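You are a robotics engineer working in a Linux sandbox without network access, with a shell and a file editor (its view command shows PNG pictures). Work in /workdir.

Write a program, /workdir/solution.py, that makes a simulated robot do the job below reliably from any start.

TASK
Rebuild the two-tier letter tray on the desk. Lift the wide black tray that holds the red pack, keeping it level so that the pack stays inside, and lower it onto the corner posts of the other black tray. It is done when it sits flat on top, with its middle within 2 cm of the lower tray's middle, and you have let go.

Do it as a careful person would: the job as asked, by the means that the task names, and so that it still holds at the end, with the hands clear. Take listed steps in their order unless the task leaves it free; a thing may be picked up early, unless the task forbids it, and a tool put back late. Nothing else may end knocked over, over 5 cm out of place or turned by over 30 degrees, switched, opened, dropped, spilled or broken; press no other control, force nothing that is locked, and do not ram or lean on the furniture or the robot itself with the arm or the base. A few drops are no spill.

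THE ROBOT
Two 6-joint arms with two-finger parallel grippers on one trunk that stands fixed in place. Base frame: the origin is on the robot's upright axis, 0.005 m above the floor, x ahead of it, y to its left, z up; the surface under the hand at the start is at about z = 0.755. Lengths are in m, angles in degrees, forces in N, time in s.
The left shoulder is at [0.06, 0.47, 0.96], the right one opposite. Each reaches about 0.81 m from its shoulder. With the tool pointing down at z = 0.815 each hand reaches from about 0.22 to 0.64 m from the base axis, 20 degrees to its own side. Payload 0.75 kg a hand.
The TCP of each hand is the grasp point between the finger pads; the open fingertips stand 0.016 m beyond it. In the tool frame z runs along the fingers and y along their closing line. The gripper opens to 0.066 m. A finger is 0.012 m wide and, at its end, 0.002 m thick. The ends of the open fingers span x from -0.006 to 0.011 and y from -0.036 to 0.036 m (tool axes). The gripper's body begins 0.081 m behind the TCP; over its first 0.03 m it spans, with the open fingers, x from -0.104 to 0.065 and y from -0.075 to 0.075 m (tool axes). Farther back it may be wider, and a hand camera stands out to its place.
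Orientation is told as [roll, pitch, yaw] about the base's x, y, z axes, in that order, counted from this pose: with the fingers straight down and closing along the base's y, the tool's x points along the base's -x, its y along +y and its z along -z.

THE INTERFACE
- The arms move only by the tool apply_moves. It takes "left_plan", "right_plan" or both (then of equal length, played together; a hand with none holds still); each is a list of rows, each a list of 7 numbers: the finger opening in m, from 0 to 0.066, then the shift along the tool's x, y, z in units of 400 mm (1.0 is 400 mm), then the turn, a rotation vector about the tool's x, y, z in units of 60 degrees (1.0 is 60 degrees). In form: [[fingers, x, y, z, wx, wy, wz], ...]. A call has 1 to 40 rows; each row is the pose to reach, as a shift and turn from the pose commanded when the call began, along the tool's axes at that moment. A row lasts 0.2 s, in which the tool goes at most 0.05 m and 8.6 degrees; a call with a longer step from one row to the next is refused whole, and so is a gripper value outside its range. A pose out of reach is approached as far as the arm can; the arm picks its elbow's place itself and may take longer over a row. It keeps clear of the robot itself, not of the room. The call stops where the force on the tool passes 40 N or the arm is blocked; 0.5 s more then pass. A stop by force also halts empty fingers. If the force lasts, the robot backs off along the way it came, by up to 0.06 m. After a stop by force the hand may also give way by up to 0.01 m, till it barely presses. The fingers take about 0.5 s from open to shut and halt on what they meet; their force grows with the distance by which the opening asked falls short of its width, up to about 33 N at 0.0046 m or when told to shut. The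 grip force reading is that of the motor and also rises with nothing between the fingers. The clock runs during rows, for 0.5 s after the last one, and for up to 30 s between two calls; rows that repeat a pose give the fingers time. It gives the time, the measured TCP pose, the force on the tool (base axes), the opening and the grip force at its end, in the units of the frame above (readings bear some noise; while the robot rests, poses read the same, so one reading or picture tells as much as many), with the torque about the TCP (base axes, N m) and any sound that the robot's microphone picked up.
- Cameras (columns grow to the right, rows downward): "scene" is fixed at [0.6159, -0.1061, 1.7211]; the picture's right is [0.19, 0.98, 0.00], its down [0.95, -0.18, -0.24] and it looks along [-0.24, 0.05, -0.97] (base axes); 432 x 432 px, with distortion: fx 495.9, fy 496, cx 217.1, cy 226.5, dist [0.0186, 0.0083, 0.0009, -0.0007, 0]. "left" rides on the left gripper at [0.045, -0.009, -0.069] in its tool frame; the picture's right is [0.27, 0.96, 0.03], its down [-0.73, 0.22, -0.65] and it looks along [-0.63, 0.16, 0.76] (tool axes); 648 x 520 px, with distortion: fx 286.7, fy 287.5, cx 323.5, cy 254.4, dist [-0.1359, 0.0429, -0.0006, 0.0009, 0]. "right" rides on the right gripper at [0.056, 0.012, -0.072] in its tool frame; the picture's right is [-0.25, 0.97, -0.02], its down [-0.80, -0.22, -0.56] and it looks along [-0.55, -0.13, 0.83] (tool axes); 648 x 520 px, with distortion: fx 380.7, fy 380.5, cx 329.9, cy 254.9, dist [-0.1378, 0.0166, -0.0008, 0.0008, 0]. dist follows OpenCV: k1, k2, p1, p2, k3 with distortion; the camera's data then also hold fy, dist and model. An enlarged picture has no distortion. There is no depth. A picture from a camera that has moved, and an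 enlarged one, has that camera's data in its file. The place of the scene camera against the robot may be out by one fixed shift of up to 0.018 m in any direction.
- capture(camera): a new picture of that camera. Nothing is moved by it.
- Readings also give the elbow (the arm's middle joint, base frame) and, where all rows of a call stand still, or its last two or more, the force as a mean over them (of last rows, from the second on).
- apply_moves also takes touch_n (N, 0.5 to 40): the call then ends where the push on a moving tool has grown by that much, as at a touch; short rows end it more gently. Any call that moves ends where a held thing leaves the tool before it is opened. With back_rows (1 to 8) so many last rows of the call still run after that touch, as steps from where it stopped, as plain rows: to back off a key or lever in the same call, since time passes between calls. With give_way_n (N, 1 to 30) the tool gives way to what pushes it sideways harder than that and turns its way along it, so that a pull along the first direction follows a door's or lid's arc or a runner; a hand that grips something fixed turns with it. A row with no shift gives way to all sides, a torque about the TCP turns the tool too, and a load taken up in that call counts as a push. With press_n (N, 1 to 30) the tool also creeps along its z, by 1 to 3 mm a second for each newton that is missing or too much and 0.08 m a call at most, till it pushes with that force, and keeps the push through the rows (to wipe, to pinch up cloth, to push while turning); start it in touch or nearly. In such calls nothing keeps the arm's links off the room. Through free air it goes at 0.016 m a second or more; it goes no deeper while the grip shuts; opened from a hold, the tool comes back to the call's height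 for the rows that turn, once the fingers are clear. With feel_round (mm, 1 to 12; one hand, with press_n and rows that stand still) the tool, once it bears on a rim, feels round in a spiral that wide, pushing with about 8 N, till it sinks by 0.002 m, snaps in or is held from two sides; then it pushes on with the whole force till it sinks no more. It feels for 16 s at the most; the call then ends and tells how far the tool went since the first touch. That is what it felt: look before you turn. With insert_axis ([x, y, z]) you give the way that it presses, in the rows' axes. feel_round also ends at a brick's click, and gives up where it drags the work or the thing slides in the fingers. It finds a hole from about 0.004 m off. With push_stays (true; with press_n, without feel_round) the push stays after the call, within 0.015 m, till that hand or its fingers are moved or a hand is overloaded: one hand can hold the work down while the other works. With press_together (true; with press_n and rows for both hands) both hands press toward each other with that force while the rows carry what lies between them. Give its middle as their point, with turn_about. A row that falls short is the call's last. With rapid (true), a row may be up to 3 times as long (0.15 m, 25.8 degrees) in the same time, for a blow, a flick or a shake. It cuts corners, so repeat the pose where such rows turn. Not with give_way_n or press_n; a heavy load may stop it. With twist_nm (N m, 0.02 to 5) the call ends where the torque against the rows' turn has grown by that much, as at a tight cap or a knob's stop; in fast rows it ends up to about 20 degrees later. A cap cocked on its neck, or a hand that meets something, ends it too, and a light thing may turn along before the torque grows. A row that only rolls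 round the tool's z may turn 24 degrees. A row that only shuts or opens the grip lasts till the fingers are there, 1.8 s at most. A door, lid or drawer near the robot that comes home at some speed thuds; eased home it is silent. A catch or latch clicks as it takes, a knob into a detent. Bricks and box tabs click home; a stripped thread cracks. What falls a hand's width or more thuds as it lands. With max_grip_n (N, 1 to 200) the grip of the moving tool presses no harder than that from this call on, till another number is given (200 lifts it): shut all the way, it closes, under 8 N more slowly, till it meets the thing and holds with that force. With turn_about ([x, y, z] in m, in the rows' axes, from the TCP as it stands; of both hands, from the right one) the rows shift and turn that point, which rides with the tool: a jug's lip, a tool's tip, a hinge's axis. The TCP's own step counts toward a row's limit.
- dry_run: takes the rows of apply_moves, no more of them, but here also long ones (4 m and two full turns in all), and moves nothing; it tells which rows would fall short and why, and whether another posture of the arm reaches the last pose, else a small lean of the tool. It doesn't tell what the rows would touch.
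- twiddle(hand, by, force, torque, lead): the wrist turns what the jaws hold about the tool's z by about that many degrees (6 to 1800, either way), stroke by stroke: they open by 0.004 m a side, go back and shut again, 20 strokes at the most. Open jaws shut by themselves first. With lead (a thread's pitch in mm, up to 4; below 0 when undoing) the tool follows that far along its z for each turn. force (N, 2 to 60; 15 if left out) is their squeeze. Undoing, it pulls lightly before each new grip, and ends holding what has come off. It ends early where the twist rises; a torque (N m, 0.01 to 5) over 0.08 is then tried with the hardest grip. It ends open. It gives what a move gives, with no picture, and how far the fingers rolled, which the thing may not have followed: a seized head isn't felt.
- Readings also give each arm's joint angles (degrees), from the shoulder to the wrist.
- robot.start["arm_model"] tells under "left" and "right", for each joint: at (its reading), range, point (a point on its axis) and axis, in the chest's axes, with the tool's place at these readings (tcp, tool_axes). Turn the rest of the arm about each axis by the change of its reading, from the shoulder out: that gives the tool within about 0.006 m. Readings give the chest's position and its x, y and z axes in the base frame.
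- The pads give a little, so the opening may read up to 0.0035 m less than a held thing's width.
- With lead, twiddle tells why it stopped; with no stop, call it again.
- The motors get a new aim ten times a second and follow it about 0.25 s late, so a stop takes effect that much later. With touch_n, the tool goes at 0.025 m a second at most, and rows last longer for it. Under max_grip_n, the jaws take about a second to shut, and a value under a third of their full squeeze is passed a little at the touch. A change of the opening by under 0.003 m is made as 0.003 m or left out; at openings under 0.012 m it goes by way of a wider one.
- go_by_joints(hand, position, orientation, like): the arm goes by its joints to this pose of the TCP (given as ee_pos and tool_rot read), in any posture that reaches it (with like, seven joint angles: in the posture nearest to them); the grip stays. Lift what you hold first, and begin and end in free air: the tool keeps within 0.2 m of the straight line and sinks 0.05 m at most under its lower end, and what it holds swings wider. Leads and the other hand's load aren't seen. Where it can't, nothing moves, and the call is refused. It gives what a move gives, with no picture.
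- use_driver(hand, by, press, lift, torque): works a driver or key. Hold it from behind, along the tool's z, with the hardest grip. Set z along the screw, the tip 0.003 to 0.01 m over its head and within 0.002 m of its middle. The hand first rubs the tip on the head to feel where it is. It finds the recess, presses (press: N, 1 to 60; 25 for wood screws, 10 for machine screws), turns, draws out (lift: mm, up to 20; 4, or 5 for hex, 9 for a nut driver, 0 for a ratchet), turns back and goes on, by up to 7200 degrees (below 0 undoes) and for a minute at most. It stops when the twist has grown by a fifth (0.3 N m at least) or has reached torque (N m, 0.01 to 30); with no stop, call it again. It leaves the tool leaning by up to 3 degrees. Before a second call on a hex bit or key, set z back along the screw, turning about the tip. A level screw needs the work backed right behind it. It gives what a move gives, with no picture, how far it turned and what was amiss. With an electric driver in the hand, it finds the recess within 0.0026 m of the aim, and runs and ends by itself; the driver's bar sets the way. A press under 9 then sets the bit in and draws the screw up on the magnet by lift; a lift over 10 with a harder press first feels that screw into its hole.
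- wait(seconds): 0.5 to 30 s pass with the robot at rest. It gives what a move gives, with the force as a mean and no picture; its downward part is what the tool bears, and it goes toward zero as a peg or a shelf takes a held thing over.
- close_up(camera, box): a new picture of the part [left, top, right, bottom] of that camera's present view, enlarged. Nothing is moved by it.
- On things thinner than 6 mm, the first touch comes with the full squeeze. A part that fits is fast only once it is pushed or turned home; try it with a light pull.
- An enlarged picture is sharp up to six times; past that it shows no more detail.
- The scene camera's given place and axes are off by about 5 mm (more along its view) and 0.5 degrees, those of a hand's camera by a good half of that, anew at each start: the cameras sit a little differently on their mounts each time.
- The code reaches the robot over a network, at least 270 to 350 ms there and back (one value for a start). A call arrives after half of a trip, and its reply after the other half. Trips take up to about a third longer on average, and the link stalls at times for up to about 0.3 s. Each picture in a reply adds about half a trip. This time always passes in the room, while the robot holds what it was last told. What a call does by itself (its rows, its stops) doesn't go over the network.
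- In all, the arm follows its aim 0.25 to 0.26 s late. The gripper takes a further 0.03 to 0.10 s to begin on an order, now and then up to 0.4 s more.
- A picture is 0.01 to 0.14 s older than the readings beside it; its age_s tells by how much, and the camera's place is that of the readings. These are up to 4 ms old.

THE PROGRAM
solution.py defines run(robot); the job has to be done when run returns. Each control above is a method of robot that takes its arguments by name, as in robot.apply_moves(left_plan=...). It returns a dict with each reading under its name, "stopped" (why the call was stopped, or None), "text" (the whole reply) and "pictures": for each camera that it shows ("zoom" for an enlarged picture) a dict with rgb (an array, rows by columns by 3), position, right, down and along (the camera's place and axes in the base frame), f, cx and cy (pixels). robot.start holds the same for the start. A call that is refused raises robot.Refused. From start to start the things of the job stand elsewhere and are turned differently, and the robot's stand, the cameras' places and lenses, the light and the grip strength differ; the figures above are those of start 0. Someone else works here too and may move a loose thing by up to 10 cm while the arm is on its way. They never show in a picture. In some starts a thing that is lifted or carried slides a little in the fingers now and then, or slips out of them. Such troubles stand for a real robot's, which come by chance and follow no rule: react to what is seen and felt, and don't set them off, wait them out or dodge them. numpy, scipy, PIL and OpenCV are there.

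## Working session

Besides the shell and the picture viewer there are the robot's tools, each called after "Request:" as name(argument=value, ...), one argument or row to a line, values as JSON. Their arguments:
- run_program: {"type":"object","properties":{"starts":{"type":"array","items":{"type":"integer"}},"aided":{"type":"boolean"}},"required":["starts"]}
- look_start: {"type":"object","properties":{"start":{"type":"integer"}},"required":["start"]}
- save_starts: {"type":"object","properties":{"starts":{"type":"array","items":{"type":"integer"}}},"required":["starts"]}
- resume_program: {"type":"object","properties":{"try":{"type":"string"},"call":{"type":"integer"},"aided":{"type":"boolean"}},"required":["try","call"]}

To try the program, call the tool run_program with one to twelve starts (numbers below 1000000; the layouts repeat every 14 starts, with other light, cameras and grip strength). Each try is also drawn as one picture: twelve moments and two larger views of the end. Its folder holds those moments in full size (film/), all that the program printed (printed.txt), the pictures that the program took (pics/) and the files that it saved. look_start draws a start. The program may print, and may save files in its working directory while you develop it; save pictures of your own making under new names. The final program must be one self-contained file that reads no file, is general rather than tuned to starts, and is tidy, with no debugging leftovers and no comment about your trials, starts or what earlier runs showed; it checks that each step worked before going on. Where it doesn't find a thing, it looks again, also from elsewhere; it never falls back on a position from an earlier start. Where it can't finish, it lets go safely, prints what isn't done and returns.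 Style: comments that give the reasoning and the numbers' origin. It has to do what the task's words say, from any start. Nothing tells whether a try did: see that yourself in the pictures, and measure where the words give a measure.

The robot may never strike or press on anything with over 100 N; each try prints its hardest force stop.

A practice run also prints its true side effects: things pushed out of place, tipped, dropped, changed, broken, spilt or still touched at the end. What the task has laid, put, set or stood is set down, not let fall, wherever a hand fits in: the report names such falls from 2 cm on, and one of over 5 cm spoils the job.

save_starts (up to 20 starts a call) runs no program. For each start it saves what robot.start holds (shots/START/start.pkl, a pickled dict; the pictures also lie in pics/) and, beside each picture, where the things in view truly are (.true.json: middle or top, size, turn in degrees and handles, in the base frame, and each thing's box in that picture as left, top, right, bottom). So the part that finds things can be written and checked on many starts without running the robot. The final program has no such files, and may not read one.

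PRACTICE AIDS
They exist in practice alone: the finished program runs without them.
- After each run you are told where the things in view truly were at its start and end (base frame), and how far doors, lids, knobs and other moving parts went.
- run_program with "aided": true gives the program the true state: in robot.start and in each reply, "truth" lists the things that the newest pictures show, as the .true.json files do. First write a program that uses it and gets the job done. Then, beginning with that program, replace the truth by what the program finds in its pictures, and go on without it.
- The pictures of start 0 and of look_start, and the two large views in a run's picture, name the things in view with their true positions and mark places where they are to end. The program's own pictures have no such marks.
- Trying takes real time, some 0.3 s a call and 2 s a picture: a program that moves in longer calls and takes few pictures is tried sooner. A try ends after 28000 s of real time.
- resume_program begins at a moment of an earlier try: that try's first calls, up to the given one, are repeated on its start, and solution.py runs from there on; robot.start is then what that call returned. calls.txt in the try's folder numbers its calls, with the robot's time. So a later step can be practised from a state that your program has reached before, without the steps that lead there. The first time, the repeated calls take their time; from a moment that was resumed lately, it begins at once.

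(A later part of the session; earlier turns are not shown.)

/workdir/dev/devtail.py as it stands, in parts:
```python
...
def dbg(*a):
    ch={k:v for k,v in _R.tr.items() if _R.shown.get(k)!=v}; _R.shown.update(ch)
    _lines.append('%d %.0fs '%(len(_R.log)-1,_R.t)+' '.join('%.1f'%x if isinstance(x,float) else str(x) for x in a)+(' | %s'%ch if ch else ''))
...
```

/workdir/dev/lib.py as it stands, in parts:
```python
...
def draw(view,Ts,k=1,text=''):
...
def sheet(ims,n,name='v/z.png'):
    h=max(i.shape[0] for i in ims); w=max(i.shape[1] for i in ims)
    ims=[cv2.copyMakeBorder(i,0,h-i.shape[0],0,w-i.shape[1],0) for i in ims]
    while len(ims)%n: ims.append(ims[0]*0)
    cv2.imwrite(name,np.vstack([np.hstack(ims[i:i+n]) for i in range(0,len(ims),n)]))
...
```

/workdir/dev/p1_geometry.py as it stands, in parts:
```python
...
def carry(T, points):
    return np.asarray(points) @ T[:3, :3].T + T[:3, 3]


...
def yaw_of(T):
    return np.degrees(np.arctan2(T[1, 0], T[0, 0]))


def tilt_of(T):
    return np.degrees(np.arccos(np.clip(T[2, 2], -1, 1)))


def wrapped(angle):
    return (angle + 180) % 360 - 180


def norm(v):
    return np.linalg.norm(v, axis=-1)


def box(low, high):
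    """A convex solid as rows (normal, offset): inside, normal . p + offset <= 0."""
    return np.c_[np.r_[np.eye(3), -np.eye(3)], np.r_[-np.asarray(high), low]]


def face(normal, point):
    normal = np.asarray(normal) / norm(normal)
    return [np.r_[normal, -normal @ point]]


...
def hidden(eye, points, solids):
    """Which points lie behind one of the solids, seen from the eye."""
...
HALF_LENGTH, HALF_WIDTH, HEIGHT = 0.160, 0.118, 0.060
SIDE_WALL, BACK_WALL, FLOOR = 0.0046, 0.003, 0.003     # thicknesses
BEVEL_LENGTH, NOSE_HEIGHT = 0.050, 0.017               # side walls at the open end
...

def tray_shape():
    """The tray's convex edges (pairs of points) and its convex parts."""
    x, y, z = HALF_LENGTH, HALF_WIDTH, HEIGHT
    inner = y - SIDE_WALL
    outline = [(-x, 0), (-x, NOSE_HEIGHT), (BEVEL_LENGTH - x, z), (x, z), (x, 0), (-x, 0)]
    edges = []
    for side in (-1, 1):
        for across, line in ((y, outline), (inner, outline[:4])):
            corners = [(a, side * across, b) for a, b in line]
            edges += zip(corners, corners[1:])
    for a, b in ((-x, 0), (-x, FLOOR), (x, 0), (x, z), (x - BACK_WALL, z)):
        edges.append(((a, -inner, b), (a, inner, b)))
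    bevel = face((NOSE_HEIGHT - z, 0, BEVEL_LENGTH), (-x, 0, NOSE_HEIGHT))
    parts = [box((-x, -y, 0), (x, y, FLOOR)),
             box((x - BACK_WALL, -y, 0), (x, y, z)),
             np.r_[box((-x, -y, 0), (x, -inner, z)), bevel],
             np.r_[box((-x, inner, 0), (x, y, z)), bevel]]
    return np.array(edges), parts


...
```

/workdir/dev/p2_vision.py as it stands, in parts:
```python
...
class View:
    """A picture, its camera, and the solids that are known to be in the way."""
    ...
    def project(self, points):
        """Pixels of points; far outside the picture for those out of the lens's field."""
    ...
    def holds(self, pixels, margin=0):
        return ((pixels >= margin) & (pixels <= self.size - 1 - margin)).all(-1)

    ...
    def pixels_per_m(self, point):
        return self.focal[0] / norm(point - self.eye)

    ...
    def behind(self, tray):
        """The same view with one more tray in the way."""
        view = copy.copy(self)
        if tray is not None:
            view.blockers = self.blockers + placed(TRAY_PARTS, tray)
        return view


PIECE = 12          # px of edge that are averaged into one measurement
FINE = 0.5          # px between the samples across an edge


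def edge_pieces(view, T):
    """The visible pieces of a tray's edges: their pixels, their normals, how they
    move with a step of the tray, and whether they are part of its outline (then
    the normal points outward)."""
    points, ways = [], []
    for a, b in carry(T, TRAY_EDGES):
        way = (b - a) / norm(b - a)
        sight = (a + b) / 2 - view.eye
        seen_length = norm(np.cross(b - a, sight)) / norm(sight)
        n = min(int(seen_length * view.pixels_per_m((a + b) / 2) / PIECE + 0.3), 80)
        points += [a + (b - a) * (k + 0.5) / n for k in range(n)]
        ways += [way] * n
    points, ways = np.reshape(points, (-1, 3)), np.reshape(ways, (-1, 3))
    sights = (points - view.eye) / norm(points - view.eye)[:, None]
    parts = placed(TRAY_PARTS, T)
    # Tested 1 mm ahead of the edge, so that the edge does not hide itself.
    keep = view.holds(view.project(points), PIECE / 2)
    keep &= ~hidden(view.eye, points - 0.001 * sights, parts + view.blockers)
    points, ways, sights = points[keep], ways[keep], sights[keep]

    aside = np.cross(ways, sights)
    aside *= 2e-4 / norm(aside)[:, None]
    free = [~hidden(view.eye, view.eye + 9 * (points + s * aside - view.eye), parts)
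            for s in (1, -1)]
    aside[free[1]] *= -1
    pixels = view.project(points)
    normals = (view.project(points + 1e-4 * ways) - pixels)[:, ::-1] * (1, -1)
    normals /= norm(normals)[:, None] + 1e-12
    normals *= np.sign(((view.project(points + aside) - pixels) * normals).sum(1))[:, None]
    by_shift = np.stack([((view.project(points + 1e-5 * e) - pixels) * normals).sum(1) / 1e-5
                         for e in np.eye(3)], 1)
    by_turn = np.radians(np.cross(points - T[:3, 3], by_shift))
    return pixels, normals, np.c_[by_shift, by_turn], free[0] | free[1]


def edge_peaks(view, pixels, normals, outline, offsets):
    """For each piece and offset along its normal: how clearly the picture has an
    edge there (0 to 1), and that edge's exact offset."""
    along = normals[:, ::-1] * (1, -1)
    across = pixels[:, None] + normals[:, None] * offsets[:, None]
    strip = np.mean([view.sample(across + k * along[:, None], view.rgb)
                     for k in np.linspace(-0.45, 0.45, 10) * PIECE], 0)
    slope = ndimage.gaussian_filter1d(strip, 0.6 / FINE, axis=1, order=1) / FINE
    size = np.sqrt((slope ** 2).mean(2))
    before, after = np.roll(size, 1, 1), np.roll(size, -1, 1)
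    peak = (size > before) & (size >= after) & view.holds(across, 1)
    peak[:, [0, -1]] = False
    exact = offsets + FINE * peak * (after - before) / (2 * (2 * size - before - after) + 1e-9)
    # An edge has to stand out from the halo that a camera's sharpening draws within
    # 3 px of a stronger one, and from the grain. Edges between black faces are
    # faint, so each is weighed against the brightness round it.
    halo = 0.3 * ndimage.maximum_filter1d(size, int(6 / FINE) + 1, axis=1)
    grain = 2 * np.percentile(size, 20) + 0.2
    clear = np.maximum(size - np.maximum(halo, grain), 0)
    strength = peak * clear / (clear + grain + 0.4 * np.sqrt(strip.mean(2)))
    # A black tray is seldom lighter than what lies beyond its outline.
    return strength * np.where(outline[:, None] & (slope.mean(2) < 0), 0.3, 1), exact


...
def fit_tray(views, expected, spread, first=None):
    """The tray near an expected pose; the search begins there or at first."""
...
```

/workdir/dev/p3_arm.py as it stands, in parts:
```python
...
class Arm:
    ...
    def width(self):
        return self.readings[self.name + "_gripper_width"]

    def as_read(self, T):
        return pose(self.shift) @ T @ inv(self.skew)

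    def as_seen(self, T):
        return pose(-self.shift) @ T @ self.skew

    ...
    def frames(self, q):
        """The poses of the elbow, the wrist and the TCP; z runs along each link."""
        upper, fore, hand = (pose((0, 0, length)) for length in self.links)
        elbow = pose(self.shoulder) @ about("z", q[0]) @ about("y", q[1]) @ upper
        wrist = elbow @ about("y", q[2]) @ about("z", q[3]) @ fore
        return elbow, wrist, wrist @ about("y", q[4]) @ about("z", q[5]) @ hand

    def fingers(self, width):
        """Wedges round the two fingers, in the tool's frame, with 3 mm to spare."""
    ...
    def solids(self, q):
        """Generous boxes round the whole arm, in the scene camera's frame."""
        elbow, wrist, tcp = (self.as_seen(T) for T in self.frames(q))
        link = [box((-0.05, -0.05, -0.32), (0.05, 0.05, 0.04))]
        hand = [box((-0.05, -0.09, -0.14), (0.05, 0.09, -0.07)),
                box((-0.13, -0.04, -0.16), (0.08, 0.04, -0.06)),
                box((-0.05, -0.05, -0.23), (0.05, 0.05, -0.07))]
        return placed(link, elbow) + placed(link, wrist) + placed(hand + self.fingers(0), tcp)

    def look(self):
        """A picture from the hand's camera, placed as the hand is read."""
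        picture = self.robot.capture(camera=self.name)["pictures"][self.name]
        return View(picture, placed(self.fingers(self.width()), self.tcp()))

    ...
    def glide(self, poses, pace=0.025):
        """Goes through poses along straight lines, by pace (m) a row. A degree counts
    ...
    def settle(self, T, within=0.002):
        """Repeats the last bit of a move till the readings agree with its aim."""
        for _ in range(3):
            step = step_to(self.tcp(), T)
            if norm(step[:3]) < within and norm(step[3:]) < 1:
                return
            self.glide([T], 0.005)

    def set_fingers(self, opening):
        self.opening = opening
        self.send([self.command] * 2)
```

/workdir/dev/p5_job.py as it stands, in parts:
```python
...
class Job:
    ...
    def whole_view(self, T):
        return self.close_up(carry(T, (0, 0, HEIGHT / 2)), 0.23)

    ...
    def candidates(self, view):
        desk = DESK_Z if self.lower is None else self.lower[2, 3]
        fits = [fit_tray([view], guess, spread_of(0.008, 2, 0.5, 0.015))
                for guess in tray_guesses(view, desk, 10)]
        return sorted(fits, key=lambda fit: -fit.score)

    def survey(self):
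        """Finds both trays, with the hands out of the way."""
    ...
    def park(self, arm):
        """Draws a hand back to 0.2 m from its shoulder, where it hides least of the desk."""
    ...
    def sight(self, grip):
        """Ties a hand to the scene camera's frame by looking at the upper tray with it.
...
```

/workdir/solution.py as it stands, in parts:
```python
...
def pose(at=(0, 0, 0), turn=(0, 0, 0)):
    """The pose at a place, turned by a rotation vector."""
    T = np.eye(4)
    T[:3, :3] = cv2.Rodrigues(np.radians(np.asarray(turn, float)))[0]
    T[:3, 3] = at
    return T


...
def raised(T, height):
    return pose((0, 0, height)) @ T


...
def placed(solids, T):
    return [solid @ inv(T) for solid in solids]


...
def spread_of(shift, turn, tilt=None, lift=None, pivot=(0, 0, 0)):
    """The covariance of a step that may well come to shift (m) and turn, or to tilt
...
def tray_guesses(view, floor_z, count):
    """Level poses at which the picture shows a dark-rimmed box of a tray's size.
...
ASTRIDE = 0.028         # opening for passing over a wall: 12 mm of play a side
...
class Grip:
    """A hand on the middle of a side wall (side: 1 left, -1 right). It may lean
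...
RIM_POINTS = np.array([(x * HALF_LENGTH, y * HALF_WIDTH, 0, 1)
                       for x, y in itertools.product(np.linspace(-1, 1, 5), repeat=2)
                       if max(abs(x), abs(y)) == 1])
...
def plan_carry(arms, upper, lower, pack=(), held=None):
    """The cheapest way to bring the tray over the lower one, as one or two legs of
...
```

Request:
run_program(
  starts=[1,0,7],
  aided=true,
)

```text
start 1: the program ran to its end; ended at 250 s after 125 calls; force stops 0; side effects: none; picture: runs/008_start1/film.png
truly, at the start (base frame, m): upper letter tray middle [0.57, -0.324, 0.786], turned 2.0 degrees; lower letter tray middle [0.478, -0.032, 0.786], turned -177.0 degrees; order form middle [0.478, -0.032, 0.759], its own corners [[0.324, 0.065, 0.759], [0.335, -0.145, 0.759], [0.632, -0.13, 0.759], [0.621, 0.08, 0.759]], 100% lying open; memory stick pack middle [0.535, -0.306, 0.768], turned 12.0 degrees
truly, at the end (base frame, m): upper letter tray middle [0.573, -0.315, 0.786], turned 3.0 degrees; lower letter tray middle [0.478, -0.032, 0.786], turned -177.0 degrees; memory stick pack middle [0.538, -0.298, 0.768], turned 13.0 degrees; order form middle [0.478, -0.032, 0.759], its own corners [[0.324, 0.065, 0.759], [0.335, -0.145, 0.759], [0.632, -0.13, 0.759], [0.621, 0.08, 0.759]], 100% lying open; prepaid card middle [0.733, -0.074, 0.756], turned 15.0 degrees; top-up card middle [0.832, -0.08, 0.756], turned 142.0 degrees; payment leaflet middle [0.814, -0.356, 0.756], its own corners [[0.982, -0.426, 0.756], [0.936, -0.221, 0.756], [0.646, -0.286, 0.756], [0.692, -0.491, 0.756]], 100% lying open; HDMI cable box middle [0.784, 0.084, 0.887], turned 73.0 degrees; HDMI cable box middle [0.811, 0.076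, 0.887], turned 73.0 degrees; cable display middle [0.846, 0.063, 0.909], turned 73.0 degrees; HDMI cable box middle [0.838, 0.068, 0.887], turned 73.0 degrees; HDMI cable box middle [0.865, 0.06, 0.887], turned 73.0 degrees; HDMI cable box middle [0.892, 0.052, 0.887], turned 73.0 degrees; gift card middle [0.963, -0.153, 0.756], turned 38.0 degrees; HDMI cable box middle [0.919, 0.044, 0.887], turned 73.0 degrees

start 0: the program ran to its end; ended at 57 s after 28 calls; force stops 1, the hardest at 40 N; side effects: desk tray1 is still touched; picture: runs/008_start0/film.png
truly, at the start (base frame, m): upper letter tray middle [0.536, -0.27, 0.785], turned 3.0 degrees; lower letter tray middle [0.454, 0.06, 0.785], turned -84.0 degrees; memory stick pack middle [0.501, -0.252, 0.768], turned 13.0 degrees; order form middle [0.454, 0.06, 0.758], its own corners [[0.364, -0.098, 0.758], [0.573, -0.077, 0.759], [0.543, 0.219, 0.759], [0.334, 0.197, 0.758]], 100% lying open; HDMI cable box middle [0.721, 0.075, 0.895], turned 100.0 degrees; HDMI cable box middle [0.751, 0.081, 0.895], turned 100.0 degrees
truly, at the end (base frame, m): upper letter tray middle [0.549, -0.27, 0.785], turned 3.0 degrees; lower letter tray middle [0.454, 0.06, 0.785], turned -84.0 degrees; memory stick pack middle [0.514, -0.25, 0.767], turned 14.0 degrees; payment leaflet middle [0.832, -0.363, 0.755], its own corners [[0.982, -0.465, 0.755], [0.979, -0.255, 0.755], [0.682, -0.261, 0.755], [0.686, -0.47, 0.755]], 100% lying open; prepaid card middle [0.738, -0.059, 0.755], turned 44.0 degrees; top-up card middle [0.82, -0.059, 0.755], turned 50.0 degrees
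the right arm was stopped: stopped in row 9 (right hand): the force on the tool passed its limit at 40 N (the readings are from after the stop); the commanded pose is now the measured one

start 7: the program ran to its end; ended at 15 s after 13 calls; force stops 0; side effects: none; picture: runs/008_start7/film.png
truly, at the start (base frame, m): upper letter tray middle [0.484, -0.175, 0.788], turned 4.0 degrees; lower letter tray middle [0.466, 0.132, 0.788], turned -5.0 degrees; order form middle [0.466, 0.132, 0.762], its own corners [[0.604, 0.013, 0.761], [0.623, 0.223, 0.762], [0.328, 0.25, 0.762], [0.309, 0.041, 0.761]], 100% lying open; memory stick pack middle [0.449, -0.157, 0.771], turned 14.0 degrees; HDMI cable box middle [0.745, 0.189, 0.886], turned 99.0 degrees
truly, at the end (base frame, m): upper letter tray middle [0.484, -0.175, 0.788], turned 4.0 degrees; lower letter tray middle [0.466, 0.132, 0.788], turned -5.0 degrees; computer mouse middle [0.458, -0.648, 0.777], turned -96.0 degrees
no hand reaches from the one tray to the other
```

```bash
cd /workdir && for s in 1 0 7; do cat runs/008_start$s/dbg.txt | cut -d'|' -f1 | cut -c1-300; done
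```

```text
8 6s standing [ 158.7  121.3  164.8  110.8] <s0.98 d0.2 q1.65> 
13 6s standing [ 149.7  123.6  150.5  115.0] <s0.94 d0.3 q1.50>
15 24s sight right [ -2.3  11.8 -16.3  -0.8   2.1  -0.2] <s1.00 d1.2 q1.73>
15 24s grip right 1 180 -9
27 54s depth 37.0 [ 4.5  4.5  4.5  4.5  4.8] ['7 tilt 1 span 69 foot 0.756', '32 tilt 2 span 67 foot 0.781', '78 tilt 2 span 68 foot 0.826', 'tilt 2 span 69 foot 0.825'] [-0.9 -0.7 78.1 -0.3  0.4 -0.1] 
37 68s standing [ 168.7  132.0  172.7  120.7] <s1.00 d0.3 q1.73> 
49 99s depth 30.0 [ 4.5  4.5  4.5  4.8  4.8] ['8 tilt 1 span 69 foot 0.757', '32 tilt 1 span 69 foot 0.781', '78 tilt 1 span 67 foot 0.827', 'tilt 2 span 68 foot 0.826'] [-1.3 -1.1 77.9 -0.2  0.5 -0.2] 
59 113s standing [ 166.6  133.3  172.9  120.8] <s1.00 d0.3 q1.73> 
71 144s depth 24.0 [ 4.5  4.5  4.5  4.5  4.8] ['6 tilt 1 span 69 foot 0.756', '32 tilt 2 span 69 foot 0.780', '79 tilt 2 span 72 foot 0.825', 'tilt 2 span 73 foot 0.824'] [ 0.5 -0.4 79.1 -0.2 -0.2  0.1] 
81 158s standing [ 169.3  134.4  171.2  121.5] <s0.99 d0.3 q1.71> 
93 189s depth 16.0 [ 4.5  4.5  4.5  4.8  4.8] ['7 tilt 1 span 67 foot 0.759', '33 tilt 1 span 67 foot 0.784', '77 tilt 1 span 65 foot 0.828', 'tilt 1 span 66 foot 0.827'] [-0.7  0.0 76.9  0.1  0.4 -0.2] 
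103 202s standing [ 168.4  134.7  173.0  120.5] <s1.00 d0.3 q1.73> 
115 234s depth 8.0 [ 4.5  4.5  4.5  4.5  4.8] ['8 tilt 2 span 70 foot 0.756', '33 tilt 1 span 69 foot 0.781', '78 tilt 2 span 69 foot 0.826', 'tilt 2 span 70 foot 0.825'] [-0.7 -0.1 78.2 -0.0  0.1 -0.1] 
125 247s standing [ 168.3  136.5  171.8  122.8] <s0.99 d0.3 q1.72> 
125 247s END
8 6s standing [ 163.6  109.7  172.0  109.5] <s1.00 d0.2 q1.72> 
13 6s standing [ 130.2  103.7  146.8  115.6] <s0.99 d0.2 q1.47>
15 20s sight right [ 15.1   2.4 -13.6  -0.2   1.2  -0.5] <s0.99 d0.5 q1.67>
15 20s grip right -1 0 -9
26 49s depth 37.0 [ 4.5  4.5  4.5  4.8  4.8] ['11 tilt 2 span 73 foot 0.755', '36 tilt 3 span 75 foot 0.778', '81 tilt 7 span 90 foot 0.755', 'tilt 8 span 90 foot 0.755'] [ 0.4 -0.5 80.8  0.0 -0.3 -0.1] 
28 57s END 
8 8s standing [ 165.4  143.8  148.2  109.0] <s0.92 d0.4 q1.48> 
13 8s standing [ 103.2  147.0  101.0  117.4] <s0.80 d1.4 q1.17>
13 8s END
```

View /workdir/runs/008_start0/film.png

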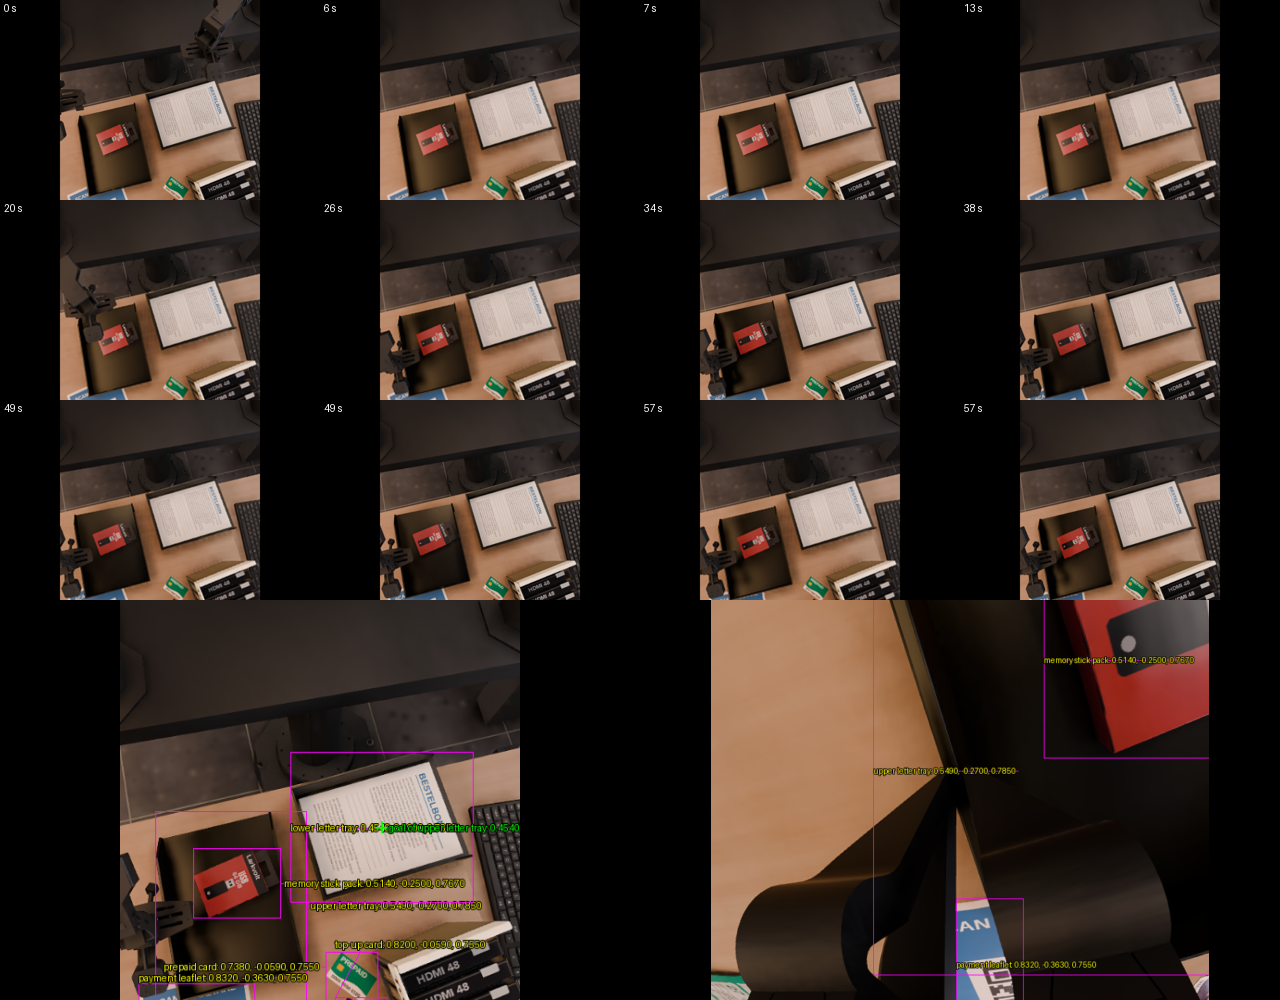

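```bash
cd /workdir && cat >> dev/lib.py <<'EOF'
import os
class Run:
    def __init__(s,d):
        s.d='/workdir/runs/'+d; s.log,s.fits=pickle.load(open(s.d+'/log.pkl','rb'))[:2]
        files=sorted(f for f in glob.glob(s.d+'/pics/*.png') if not os.path.basename(f).startswith('000_'))
        idx=[i for i,(n,kw,r) in enumerate(s.log) if i and r['pictures']]
        assert len(idx)==len(files),(len(idx),len(files))
        s.file=dict(zip(idx,files)); s.block={}
        for f in s.fits:
            for i,w,b in f[1]: s.block.setdefault(i,b)
    def view(s,i,blockers=None):
        p=dict(list(s.log[i][2]['pictures'].values())[0]); p['rgb']=cv2.imread(s.file[i])[:,:,::-1]
        return View(p,s.block.get(i,()) if blockers is None else blockers)
    def truth(s,i,name):
        for n,kw,r in s.log[i::-1]:
            for t in r.get('truth',[]):
                if name in t['name']: return t
EOF
cat > dev/t5.py <<'EOF'
exec(open('/workdir/dev/lib.py').read())
r=Run('007_start0')
ims=[]
for f in r.fits:
    if f[0] in (48,60):
        print(f[0],f[4][:3,3],tilt_of(f[4]),f[5:])
        ims+=[draw(r.view(i),[f[4]],1,str(i)) for i,_,_ in f[1]]
sheet(ims,4)
EOF
python3 dev/t5.py
```

```text
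48 [ 0.44  0.06  0.82] 2.9124686850967265 (np.float64(0.794392523364486), np.float64(1.490310544203517))
60 [ 0.44  0.06  0.83] 0.6690305975046573 (np.float64(0.9272727272727272), np.float64(1.4651855377101877))
```

View /workdir/v/z.png

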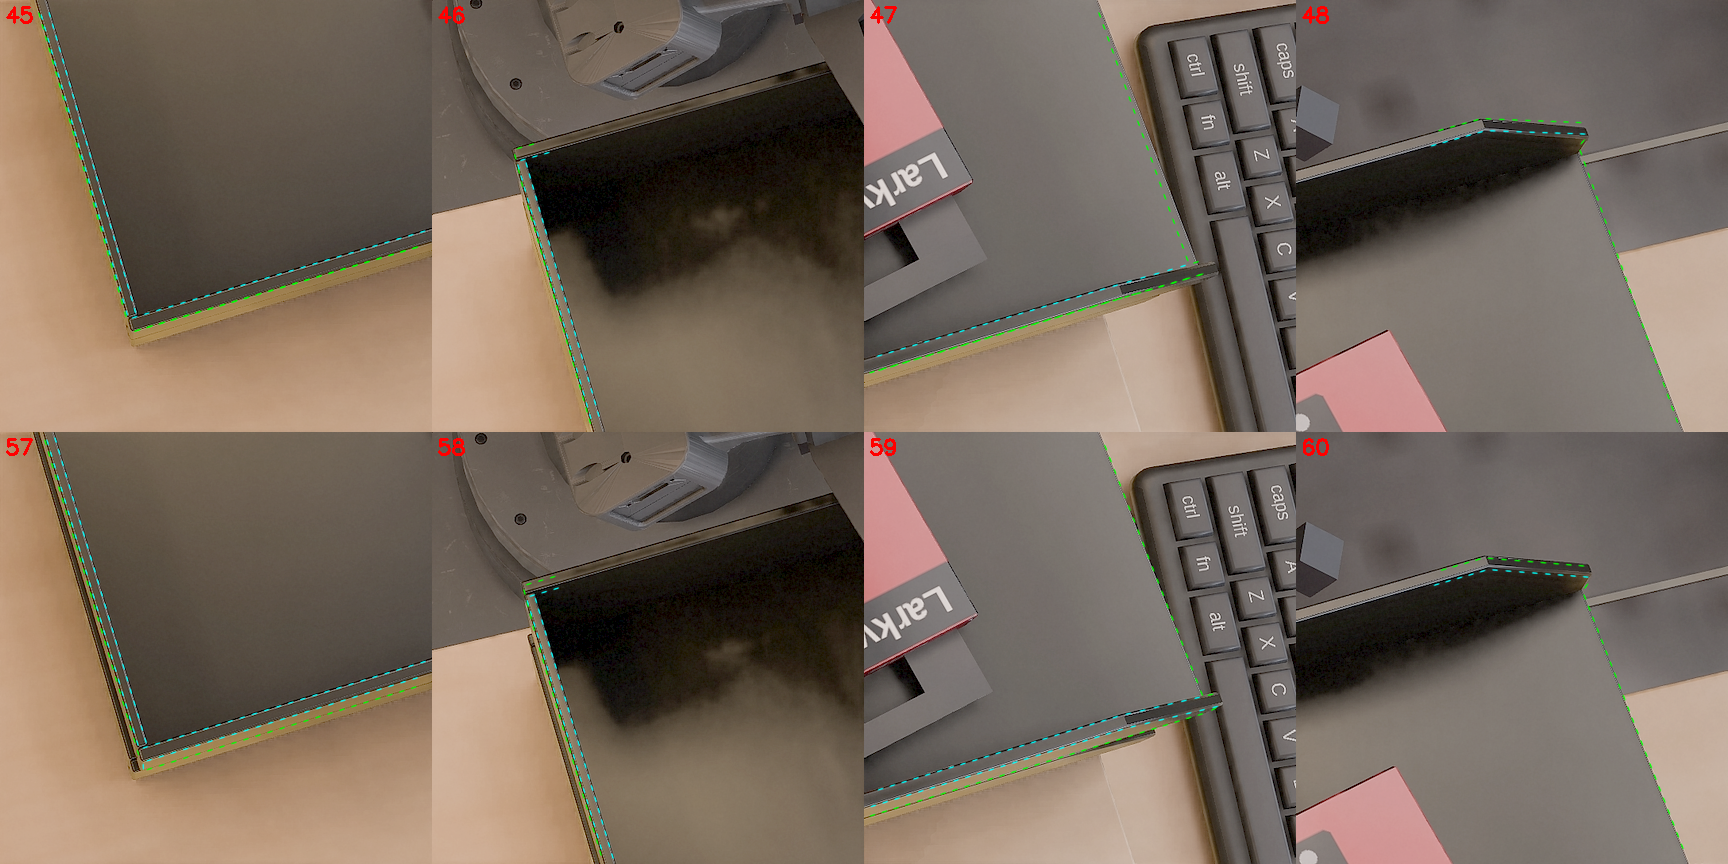

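```bash
cd /workdir && cp -r dev dev_v1 && python3 - <<'EOF'
import re
p='dev/p1_geometry.py'; s=open(p).read()
a=s.index('def tray_shape'); 
s=s[:a]+'''def tray_edges():
    """The convex edges: their ends, their two faces' normals, and whether they are on
    the tray's outside."""
    x, y, z = HALF_LENGTH, HALF_WIDTH, HEIGHT
    inner = y - SIDE_WALL
    profile = [(-x, 0), (-x, NOSE_HEIGHT), (BEVEL_LENGTH - x, z), (x, z), (x, 0), (-x, 0)]
    edges = []
    for side in (-1, 1):
        for across, line, out in ((y, profile, 1), (inner, profile[:4], -1)):
            corners = np.array([(a, side * across, b) for a, b in line])
            edges += [(a, b, np.cross(b - a, (0, 1, 0)) / norm(b - a), (0, side * out, 0), out > 0)
                      for a, b in zip(corners, corners[1:])]
    for a, b, ahead in ((-x, 0, -1), (-x, FLOOR, -1), (x, 0, 1), (x, z, 1), (x - BACK_WALL, z, -1)):
        edges.append(((a, -inner, b), (a, inner, b), (0, 0, 1 if b else -1), (ahead, 0, 0),
                      abs(a) == x))
    return (np.array([edge[:2] for edge in edges]), np.array([edge[2:4] for edge in edges]),
            np.array([edge[4] for edge in edges]))


def tray_parts():
    """The floor and the three walls as convex solids."""
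    x, y, z = HALF_LENGTH, HALF_WIDTH, HEIGHT
    bevel = face((NOSE_HEIGHT - z, 0, BEVEL_LENGTH), (-x, 0, NOSE_HEIGHT))
    return [box((-x, -y, 0), (x, y, FLOOR)),
            box((x - BACK_WALL, -y, 0), (x, y, z)),
            np.r_[box((-x, -y, 0), (x, SIDE_WALL - y, z)), bevel],
            np.r_[box((-x, y - SIDE_WALL, 0), (x, y, z)), bevel]]


EDGE_ENDS, EDGE_FACES, EDGE_OUTSIDE = tray_edges()
TRAY_PARTS = tray_parts()
'''
open(p,'w').write(s)
p='dev/p2_vision.py'; s=open(p).read()
a=s.index('def edge_pieces'); b=s.index('def edge_peaks')
s=s[:a]+'''def edge_pieces(view, T):
    """The visible pieces of a tray's edges: their pixels, their normals, how they
    move with a step of the tray, and whether they are part of its outline (then
    the normal points outward)."""
    pieces, outline = [], []
    for (a, b), faces, outside in zip(carry(T, EDGE_ENDS), EDGE_FACES @ T[:3, :3].T, EDGE_OUTSIDE):
        middle = (a + b) / 2
        to_eye = (view.eye - middle) / norm(view.eye - middle)
        facing = faces @ to_eye
        if facing.max() > GRAZING:
            length = norm(np.cross(b - a, to_eye)) * view.pixels_per_m(middle)
            n = min(int(length / PIECE + 0.3), 80)
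            pieces += [(a + (b - a) * (k + 0.5) / n, (b - a) / norm(b - a), faces[facing.argmin()])
                       for k in range(n)]
            outline += [outside and facing.min() <= GRAZING] * n
    pieces = np.reshape(pieces, (-1, 3, 3))
    points = pieces[:, 0]
    # Tested 1 mm ahead of the edge, so that the edge does not hide itself.
    ahead = points - 0.001 * (points - view.eye) / norm(points - view.eye)[:, None]
    keep = view.holds(view.project(points), PIECE / 2)
    keep &= ~hidden(view.eye, ahead, view.behind(T).blockers)
    points, ways, outward = pieces[keep].swapaxes(0, 1)

    pixels = view.project(points)
    normals = (view.project(points + 1e-4 * ways) - pixels)[:, ::-1] * (1, -1)
    normals /= norm(normals)[:, None] + 1e-12
    by_shift = np.stack([((view.project(points + 1e-5 * e) - pixels) * normals).sum(1) / 1e-5
                         for e in np.eye(3)], 1)
    sign = np.where((by_shift * outward).sum(1, keepdims=True) < 0, -1, 1)
    by_turn = np.radians(np.cross(points - T[:3, 3], by_shift))
    return pixels, sign * normals, sign * np.c_[by_shift, by_turn], np.array(outline, bool)[keep]


'''+s[b:]
s=s.replace('''FINE = 0.5          # px between the samples across an edge
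''','''FINE = 0.5          # px between the samples across an edge
GRAZING = 0.15      # sine of the angle under which a glossy wall only mirrors the desk
''')
open(p,'w').write(s)
EOF
cat > dev/t6.py <<'EOF'
exec(open('/workdir/dev/lib.py').read())
for name in sys.argv[1:]:
    r=Run(name); print(name)
    for f in r.fits:
        i=f[1][-1][0]
        if r.log[i][0]!='close_up': continue
        views=[r.view(i,b) for i,_,b in f[1]]
        a=f[2]
        fit=fit_tray(views,*a,**f[3])
        ts=[r.truth(i,n) for n in('upper','lower')]
        c=carry(fit.T,(0,0,.03)); t=min(ts,key=lambda t:norm(c-t['centre']))
        def d(T):
            z=carry(T,np.array(list(itertools.product((-.16,.16),(-.118,.118),(0,.06)))))[:,2]
            return '%s span %4.1f'%(np.round((carry(T,(0,0,.03))-t['centre'])*1000,0),1000*(np.ptp(z)-np.ptp(t['foot_top_z'])))
        if abs(wrapped(yaw_of(fit.T)-t['yaw']))>90: continue
        print(i,len(views),t['name'][0],'old',d(f[4]),'%.2f %.2f'%f[5:7],'new',d(fit.T),'%.2f %.2f'%(fit.support,fit.score))
EOF
python3 dev/t6.py 007_start0 007_start1 007_start3 008_start7 | sed 's/\.00//g'
```

```text
007_start0
4 1 u old [-17  -6  12] span  1.6 0.91 1.64 new [-17  -6  11] span  0.6 1 1.79
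8 4 u old [-17  -6  11] span  0.4 1 1.72 new [-17  -6  11] span  0.7 1 1.78
9 1 l old [-18  -5   5] span 10.6 0.93 1.26 new [-16  -6  11] span  0.9 0.99 1.46
13 4 l old [-16  -5   8] span  1.8 0.99 1.47 new [-16  -5  10] span  2.0 0.95 1.68
19 1 u old [-17  -6  13] span  2.8 0.87 1.58 new [-17  -6  12] span  1.1 1 1.75
23 1 u old [-17  -6  14] span -0.9 0.97 1.62 new [-17  -6  13] span -1.5 1 1.73
25 1 u old [-16  -7  12] span  0.5 1 1.78 new [-16  -6  15] span -6.0 1 1.78
29 4 u old [-16  -7  10] span  2.7 1 1.70 new [-16  -6  11] span -0.2 0.99 1.74
32 1 u old [-15  -6  13] span -2.5 0.99 1.52 new [-16  -6  10] span -1.5 1 1.57
36 4 u old [-15  -6  12] span -2.6 0.97 1.59 new [-15  -5  10] span -1.1 0.99 1.60
38 1 u old [-14  -8  14] span  7.5 0.94 1.53 new [-15  -8  13] span  7.4 0.97 1.62
42 4 u old [-15  -5   8] span  0.6 0.95 1.50 new [-15  -5  10] span  0.5 1 1.63
44 1 u old [-18  -5   5] span 15.3 0.87 1.53 new [-16  -6   9] span  2.9 0.98 1.60
48 4 u old [-18  -5   3] span 14.7 0.79 1.49 new [-16  -6  10] span  1.7 1 1.65
50 1 u old [-19  -5  -2] span  6.6 0.88 1.50 new [-16  -6   8] span -4.2 0.98 1.58
54 4 u old [-15  -6  12] span  0.5 0.98 1.53 new [-15  -6  10] span -2.1 1 1.62
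56 1 u old [-17  -8   9] span 19.8 0.83 1.46 new [-15  -8  12] span  9.0 0.97 1.63
60 4 u old [-15  -4   7] span  1.9 0.93 1.47 new [-15  -5  10] span -0.2 1 1.65
62 1 u old [-15  -8  12] span  6.7 0.95 1.54 new [-15  -8  10] span  6.4 0.97 1.65
66 4 u old [-15  -7  10] span  5.4 0.88 1.54 new [-15  -5  10] span  1.2 1 1.64
68 1 u old [-18  -5   3] span 14.8 0.92 1.54 new [-16  -6  10] span  0.9 1 1.64
72 4 u old [-17  -5   2] span 15.1 0.80 1.48 new [-15  -6  11] span  1.3 1 1.63
77 1 u old [-18  -5   4] span 12.9 0.88 1.32 new [-16  -6  10] span  0.9 1 1.51
81 4 u old [-15  -6  11] span  1.2 0.87 1.37 new [-15  -6  10] span  2.6 0.91 1.56
007_start1
4 1 u old [  8 -15   9] span  6.3 1 1.60 new [  8 -14  13] span  2.5 1 1.71
8 4 u old [  9 -13  15] span  3.2 0.99 1.64 new [  9 -13  14] span  3.4 1 1.82
9 1 l old [  7 -13  10] span  7.2 0.88 1.49 new [  8 -14  15] span  1.4 0.77 1.49
13 4 l old [  8 -14  14] span  1.5 0.92 1.50 new [  8 -14  14] span  1.6 1 1.67
17 1 u old [  8 -15   9] span  7.3 1 1.68 new [  8 -14  14] span  4.0 1 1.76
21 1 u old [  8 -14  13] span -0.3 1 1.74 new [  8 -14  14] span -2.8 1 1.72
23 1 u old [  7 -21  69] span -48.2 0.40 0.70 new [  7 -21  70] span -46.9 0.52 0.74
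27 4 u old [  6 -22  77] span -25.2 0.43 0.87 new [  7 -21  70] span -45.7 0.45 0.77
007_start3
4 1 u old [ 5 -6 -9] span  3.3 0.88 1.30 new [ 6 -5 -7] span  3.3 1 1.59
8 4 u old [ 6 -5 -7] span  4.9 0.94 1.53 new [ 6 -5 -8] span  5.0 1 1.69
9 1 l old [ 4 -4 -8] span  5.8 0.89 1.57 new [ 4 -4 -8] span  5.8 0.89 1.57
13 4 l old [ 4 -4 -9] span  4.7 0.97 1.63 new [ 4 -4 -9] span  4.7 0.97 1.63
19 1 u old [  4  -6 -18] span  8.6 0.89 1.21 new [ 6 -5 -7] span  3.6 1 1.49
008_start7
4 1 u old [12 -6 -3] span  1.8 1 1.65 new [12 -6 -2] span  0.8 1 1.65
8 4 u old [12 -7 -1] span  0.9 0.92 1.48 new [12 -7 -0] span  2.7 0.98 1.59
9 1 l old [449 189 -14] span  0.9 0.96 1.47 new [449 189 -14] span  0.3 0.96 1.38
13 4 l old [449 188 -10] span  0.9 0.80 1.17 new [449 188 -12] span  1.6 0.80 1.24
```

```bash
cd /workdir && cat > dev/t5.py <<'EOF'
exec(open('/workdir/dev/lib.py').read())
def masked(v,Ts,text):
    im=draw(v,Ts,1,text)
    yy,xx=np.mgrid[:im.shape[0],:im.shape[1]]
    d=np.stack([(xx-v.centre[0])/v.focal[0],(yy-v.centre[1])/v.focal[1],xx*0+1],-1).reshape(-1,3)@v.axes
    for b in v.blockers:
        m=hidden(v.eye,v.eye+2*d,[b]).reshape(im.shape[:2]).astype(np.uint8)
        cv2.drawContours(im,cv2.findContours(m,0,2)[0],-1,(255,0,255),1)
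    return im
r=Run('008_start7')
ims=[draw(r.view(3),[f[4] for f in r.fits if f[0]==3],1,'cands')]
for f in r.fits:
    if f[0]==3: print(f[4][:3,3],yaw_of(f[4]),f[5:])
ims+=[draw(r.view(9),[f[4] for f in r.fits if f[0]==9][1:],1,'9')]
r=Run('007_start0')
ims+=[masked(r.view(i),[],str(i)) for i in (25,56)]
r=Run('007_start1'); ims+=[masked(r.view(i),[],str(i)) for i in (23,)]
r=Run('007_start3'); ims+=[masked(r.view(i),[],str(i)) for i in (19,)]
sheet(ims,3)
EOF
python3 dev/t5.py
```

```text
[ 0.50 -0.18  0.75] 3.89064671903085 (np.float64(0.9444444444444444), np.float64(1.3575497017503175))
[ 0.49 -0.18  0.75] -176.01949064459288 (np.float64(0.7777777777777778), np.float64(1.194146041977977))
[ 0.47  0.13  0.75] -5.572763338386666 (np.float64(0.8108108108108109), np.float64(1.147099831402109))
[ 0.49  0.13  0.75] 174.82458123239618 (np.float64(0.6595744680851063), np.float64(0.981306689622046))
[ 0.47  0.13  0.75] -5.508522904991632 (np.float64(0.7837837837837838), np.float64(0.9285567401848052))
[ 0.53 -0.14  0.74] -85.92804918178342 (np.float64(0.6842105263157895), np.float64(0.8760830532138035))
[ 0.43  0.41  0.75] -176.17862783841363 (np.float64(0.6666666666666666), np.float64(0.88195328743648))
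[ 0.50  0.12  0.75] 175.03358347562536 (np.float64(0.723404255319149), np.float64(0.8603800037831887))
[ 0.90  0.47  0.76] -141.00000000000003 (0.0, 0.0)
[ 0.91  0.34  0.76] -171.10498535103613 (np.float64(1.0), np.float64(1.1517521629954899))
```

View /workdir/v/z.png

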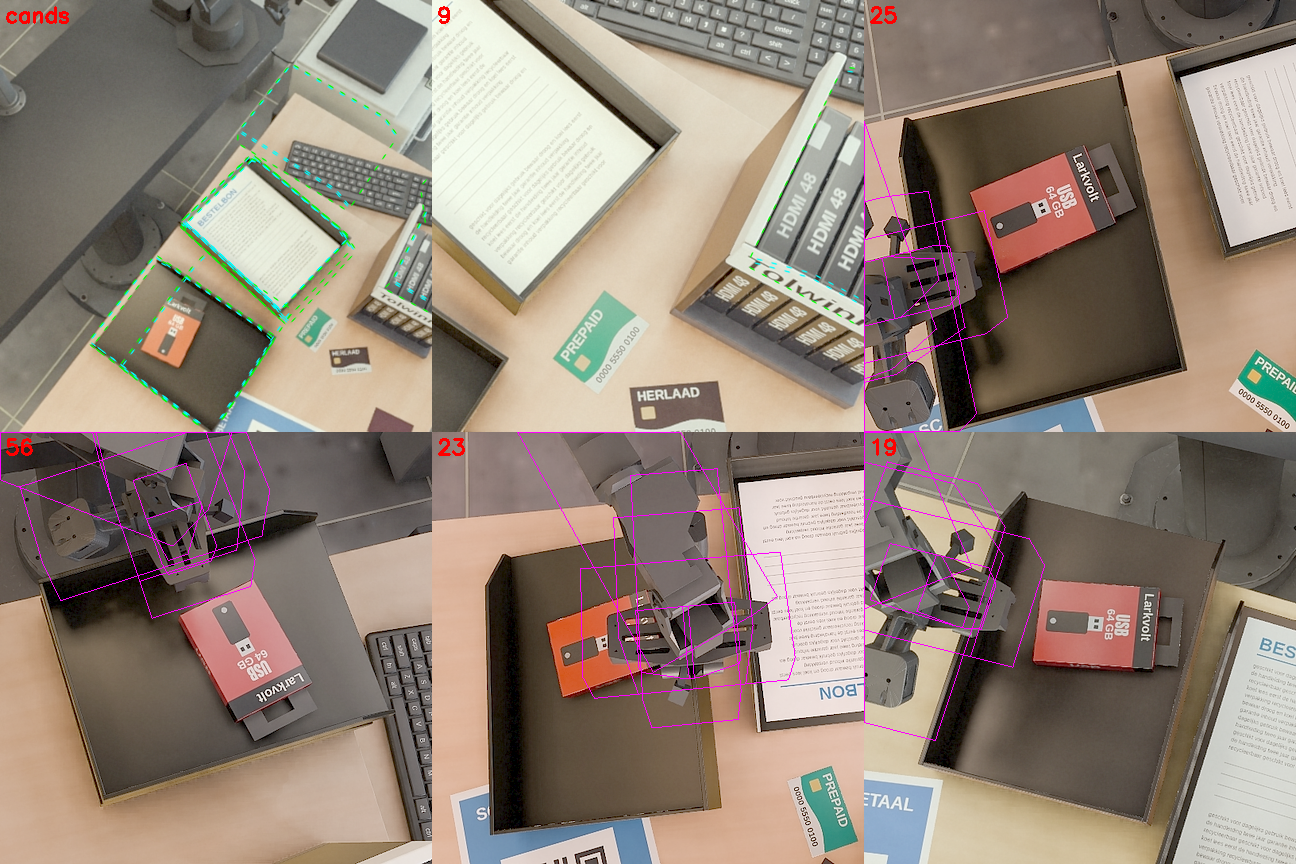

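```bash
cd /workdir && python3 - <<'EOF'
p='dev/p3_arm.py'; s=open(p).read()
a=s.index('        """Generous boxes'); b=s.index('    def look(self)')
s=s[:a]+'''        """Boxes round the links, the gripper's slide, its camera bracket and its
        neck, in the scene camera's frame."""
        elbow, wrist, tcp = (self.as_seen(T) for T in self.frames(q))
        link = [box((-0.04, -0.035, -0.32), (0.04, 0.035, 0.03))]
        hand = [box((-0.03, -0.078, -0.125), (0.03, 0.078, -0.08)),
                box((-0.13, -0.026, -0.14), (0.065, 0.026, -0.08)),
                box((-0.035, -0.035, -0.22), (0.035, 0.035, -0.08))]
        return placed(link, elbow) + placed(link, wrist) + placed(hand + self.fingers(0), tcp)

'''+s[b:]
open(p,'w').write(s)
p='dev/p5_job.py'; s=open(p).read()
s=s.replace('''                for guess in tray_guesses(view, desk, 10)]''','''                for guess in tray_guesses(view, desk, 10)
                if view.holds(view.project(carry(guess, RIM_POINTS[:, :3]))).mean() > 0.6]''')
open(p,'w').write(s)
EOF
cat > dev/exp_grip.py <<'EOF'


def _truth(robot):
    o=robot.capture(camera='scene')
    return [t for t in o['truth'] if 'upper' in t['name']][0]
def _do(self):
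    global GRIP_DEPTH
    for arm in self.arms: self.park(arm)
    self.survey()
    g0 = plan_carry(self.arms, self.upper, self.lower, self.pack)[0][0]
    self.sight(g0); arm=g0.arm
    dbg('grip',arm.name,g0.side,g0.facing,g0.lean)
    for d in (0.034,0.034,0.020):
        GRIP_DEPTH=d
        g=Grip(arm,g0.side,g0.facing,g0.lean)
        over, at = (arm.as_read(self.upper @ raised(g.standing, z)) for z in (0.07, 0))
        arm.opening=ASTRIDE
        arm.glide([over]); arm.glide([at],0.01); arm.settle(at); arm.set_fingers(0)
        at=arm.tcp(); t0=_truth(self.robot)
        for z in (0.02,0.035,0.05,0.065,0.09,0.091):
            try:
                if z>0.09: arm.glide([pose((-.04,0,z))@at],0.02)
                arm.glide([raised(at,z)],0.01)
            except Trouble as e: dbg(e)
            t=_truth(self.robot); up=1000*(arm.tcp()[2,3]-at[2,3]); top=1000*(t['foot_top_z'][1]-t0['foot_top_z'][1])
            dbg('d',d*1000,'up',up,'w',arm.width()*1000,'F',arm.readings[arm.name+'_grasp_force'],'top-up',top-up,'mid-up',1000*(t['centre'][2]-t0['centre'][2])-up,'foot',1000*(t['foot_top_z'][0]-t0['foot_top_z'][0]),'tilt',t['tilt'])
            if up-top>25: break
        arm.glide([raised(arm.tcp(),-top/1000+0.002)],0.005); arm.set_fingers(ASTRIDE)
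        arm.glide([raised(over,0.02)],0.01)
        if d>0.03: self.upper=fit_tray([self.whole_view(self.upper)],self.upper,spread_of(0.015,3,0.2,0.001)).T
Job.do=_do
EOF
cat dev/p[0-9]_*.py dev/exp_grip.py dev/devtail.py > solution.py
```

```text
(no output)
```

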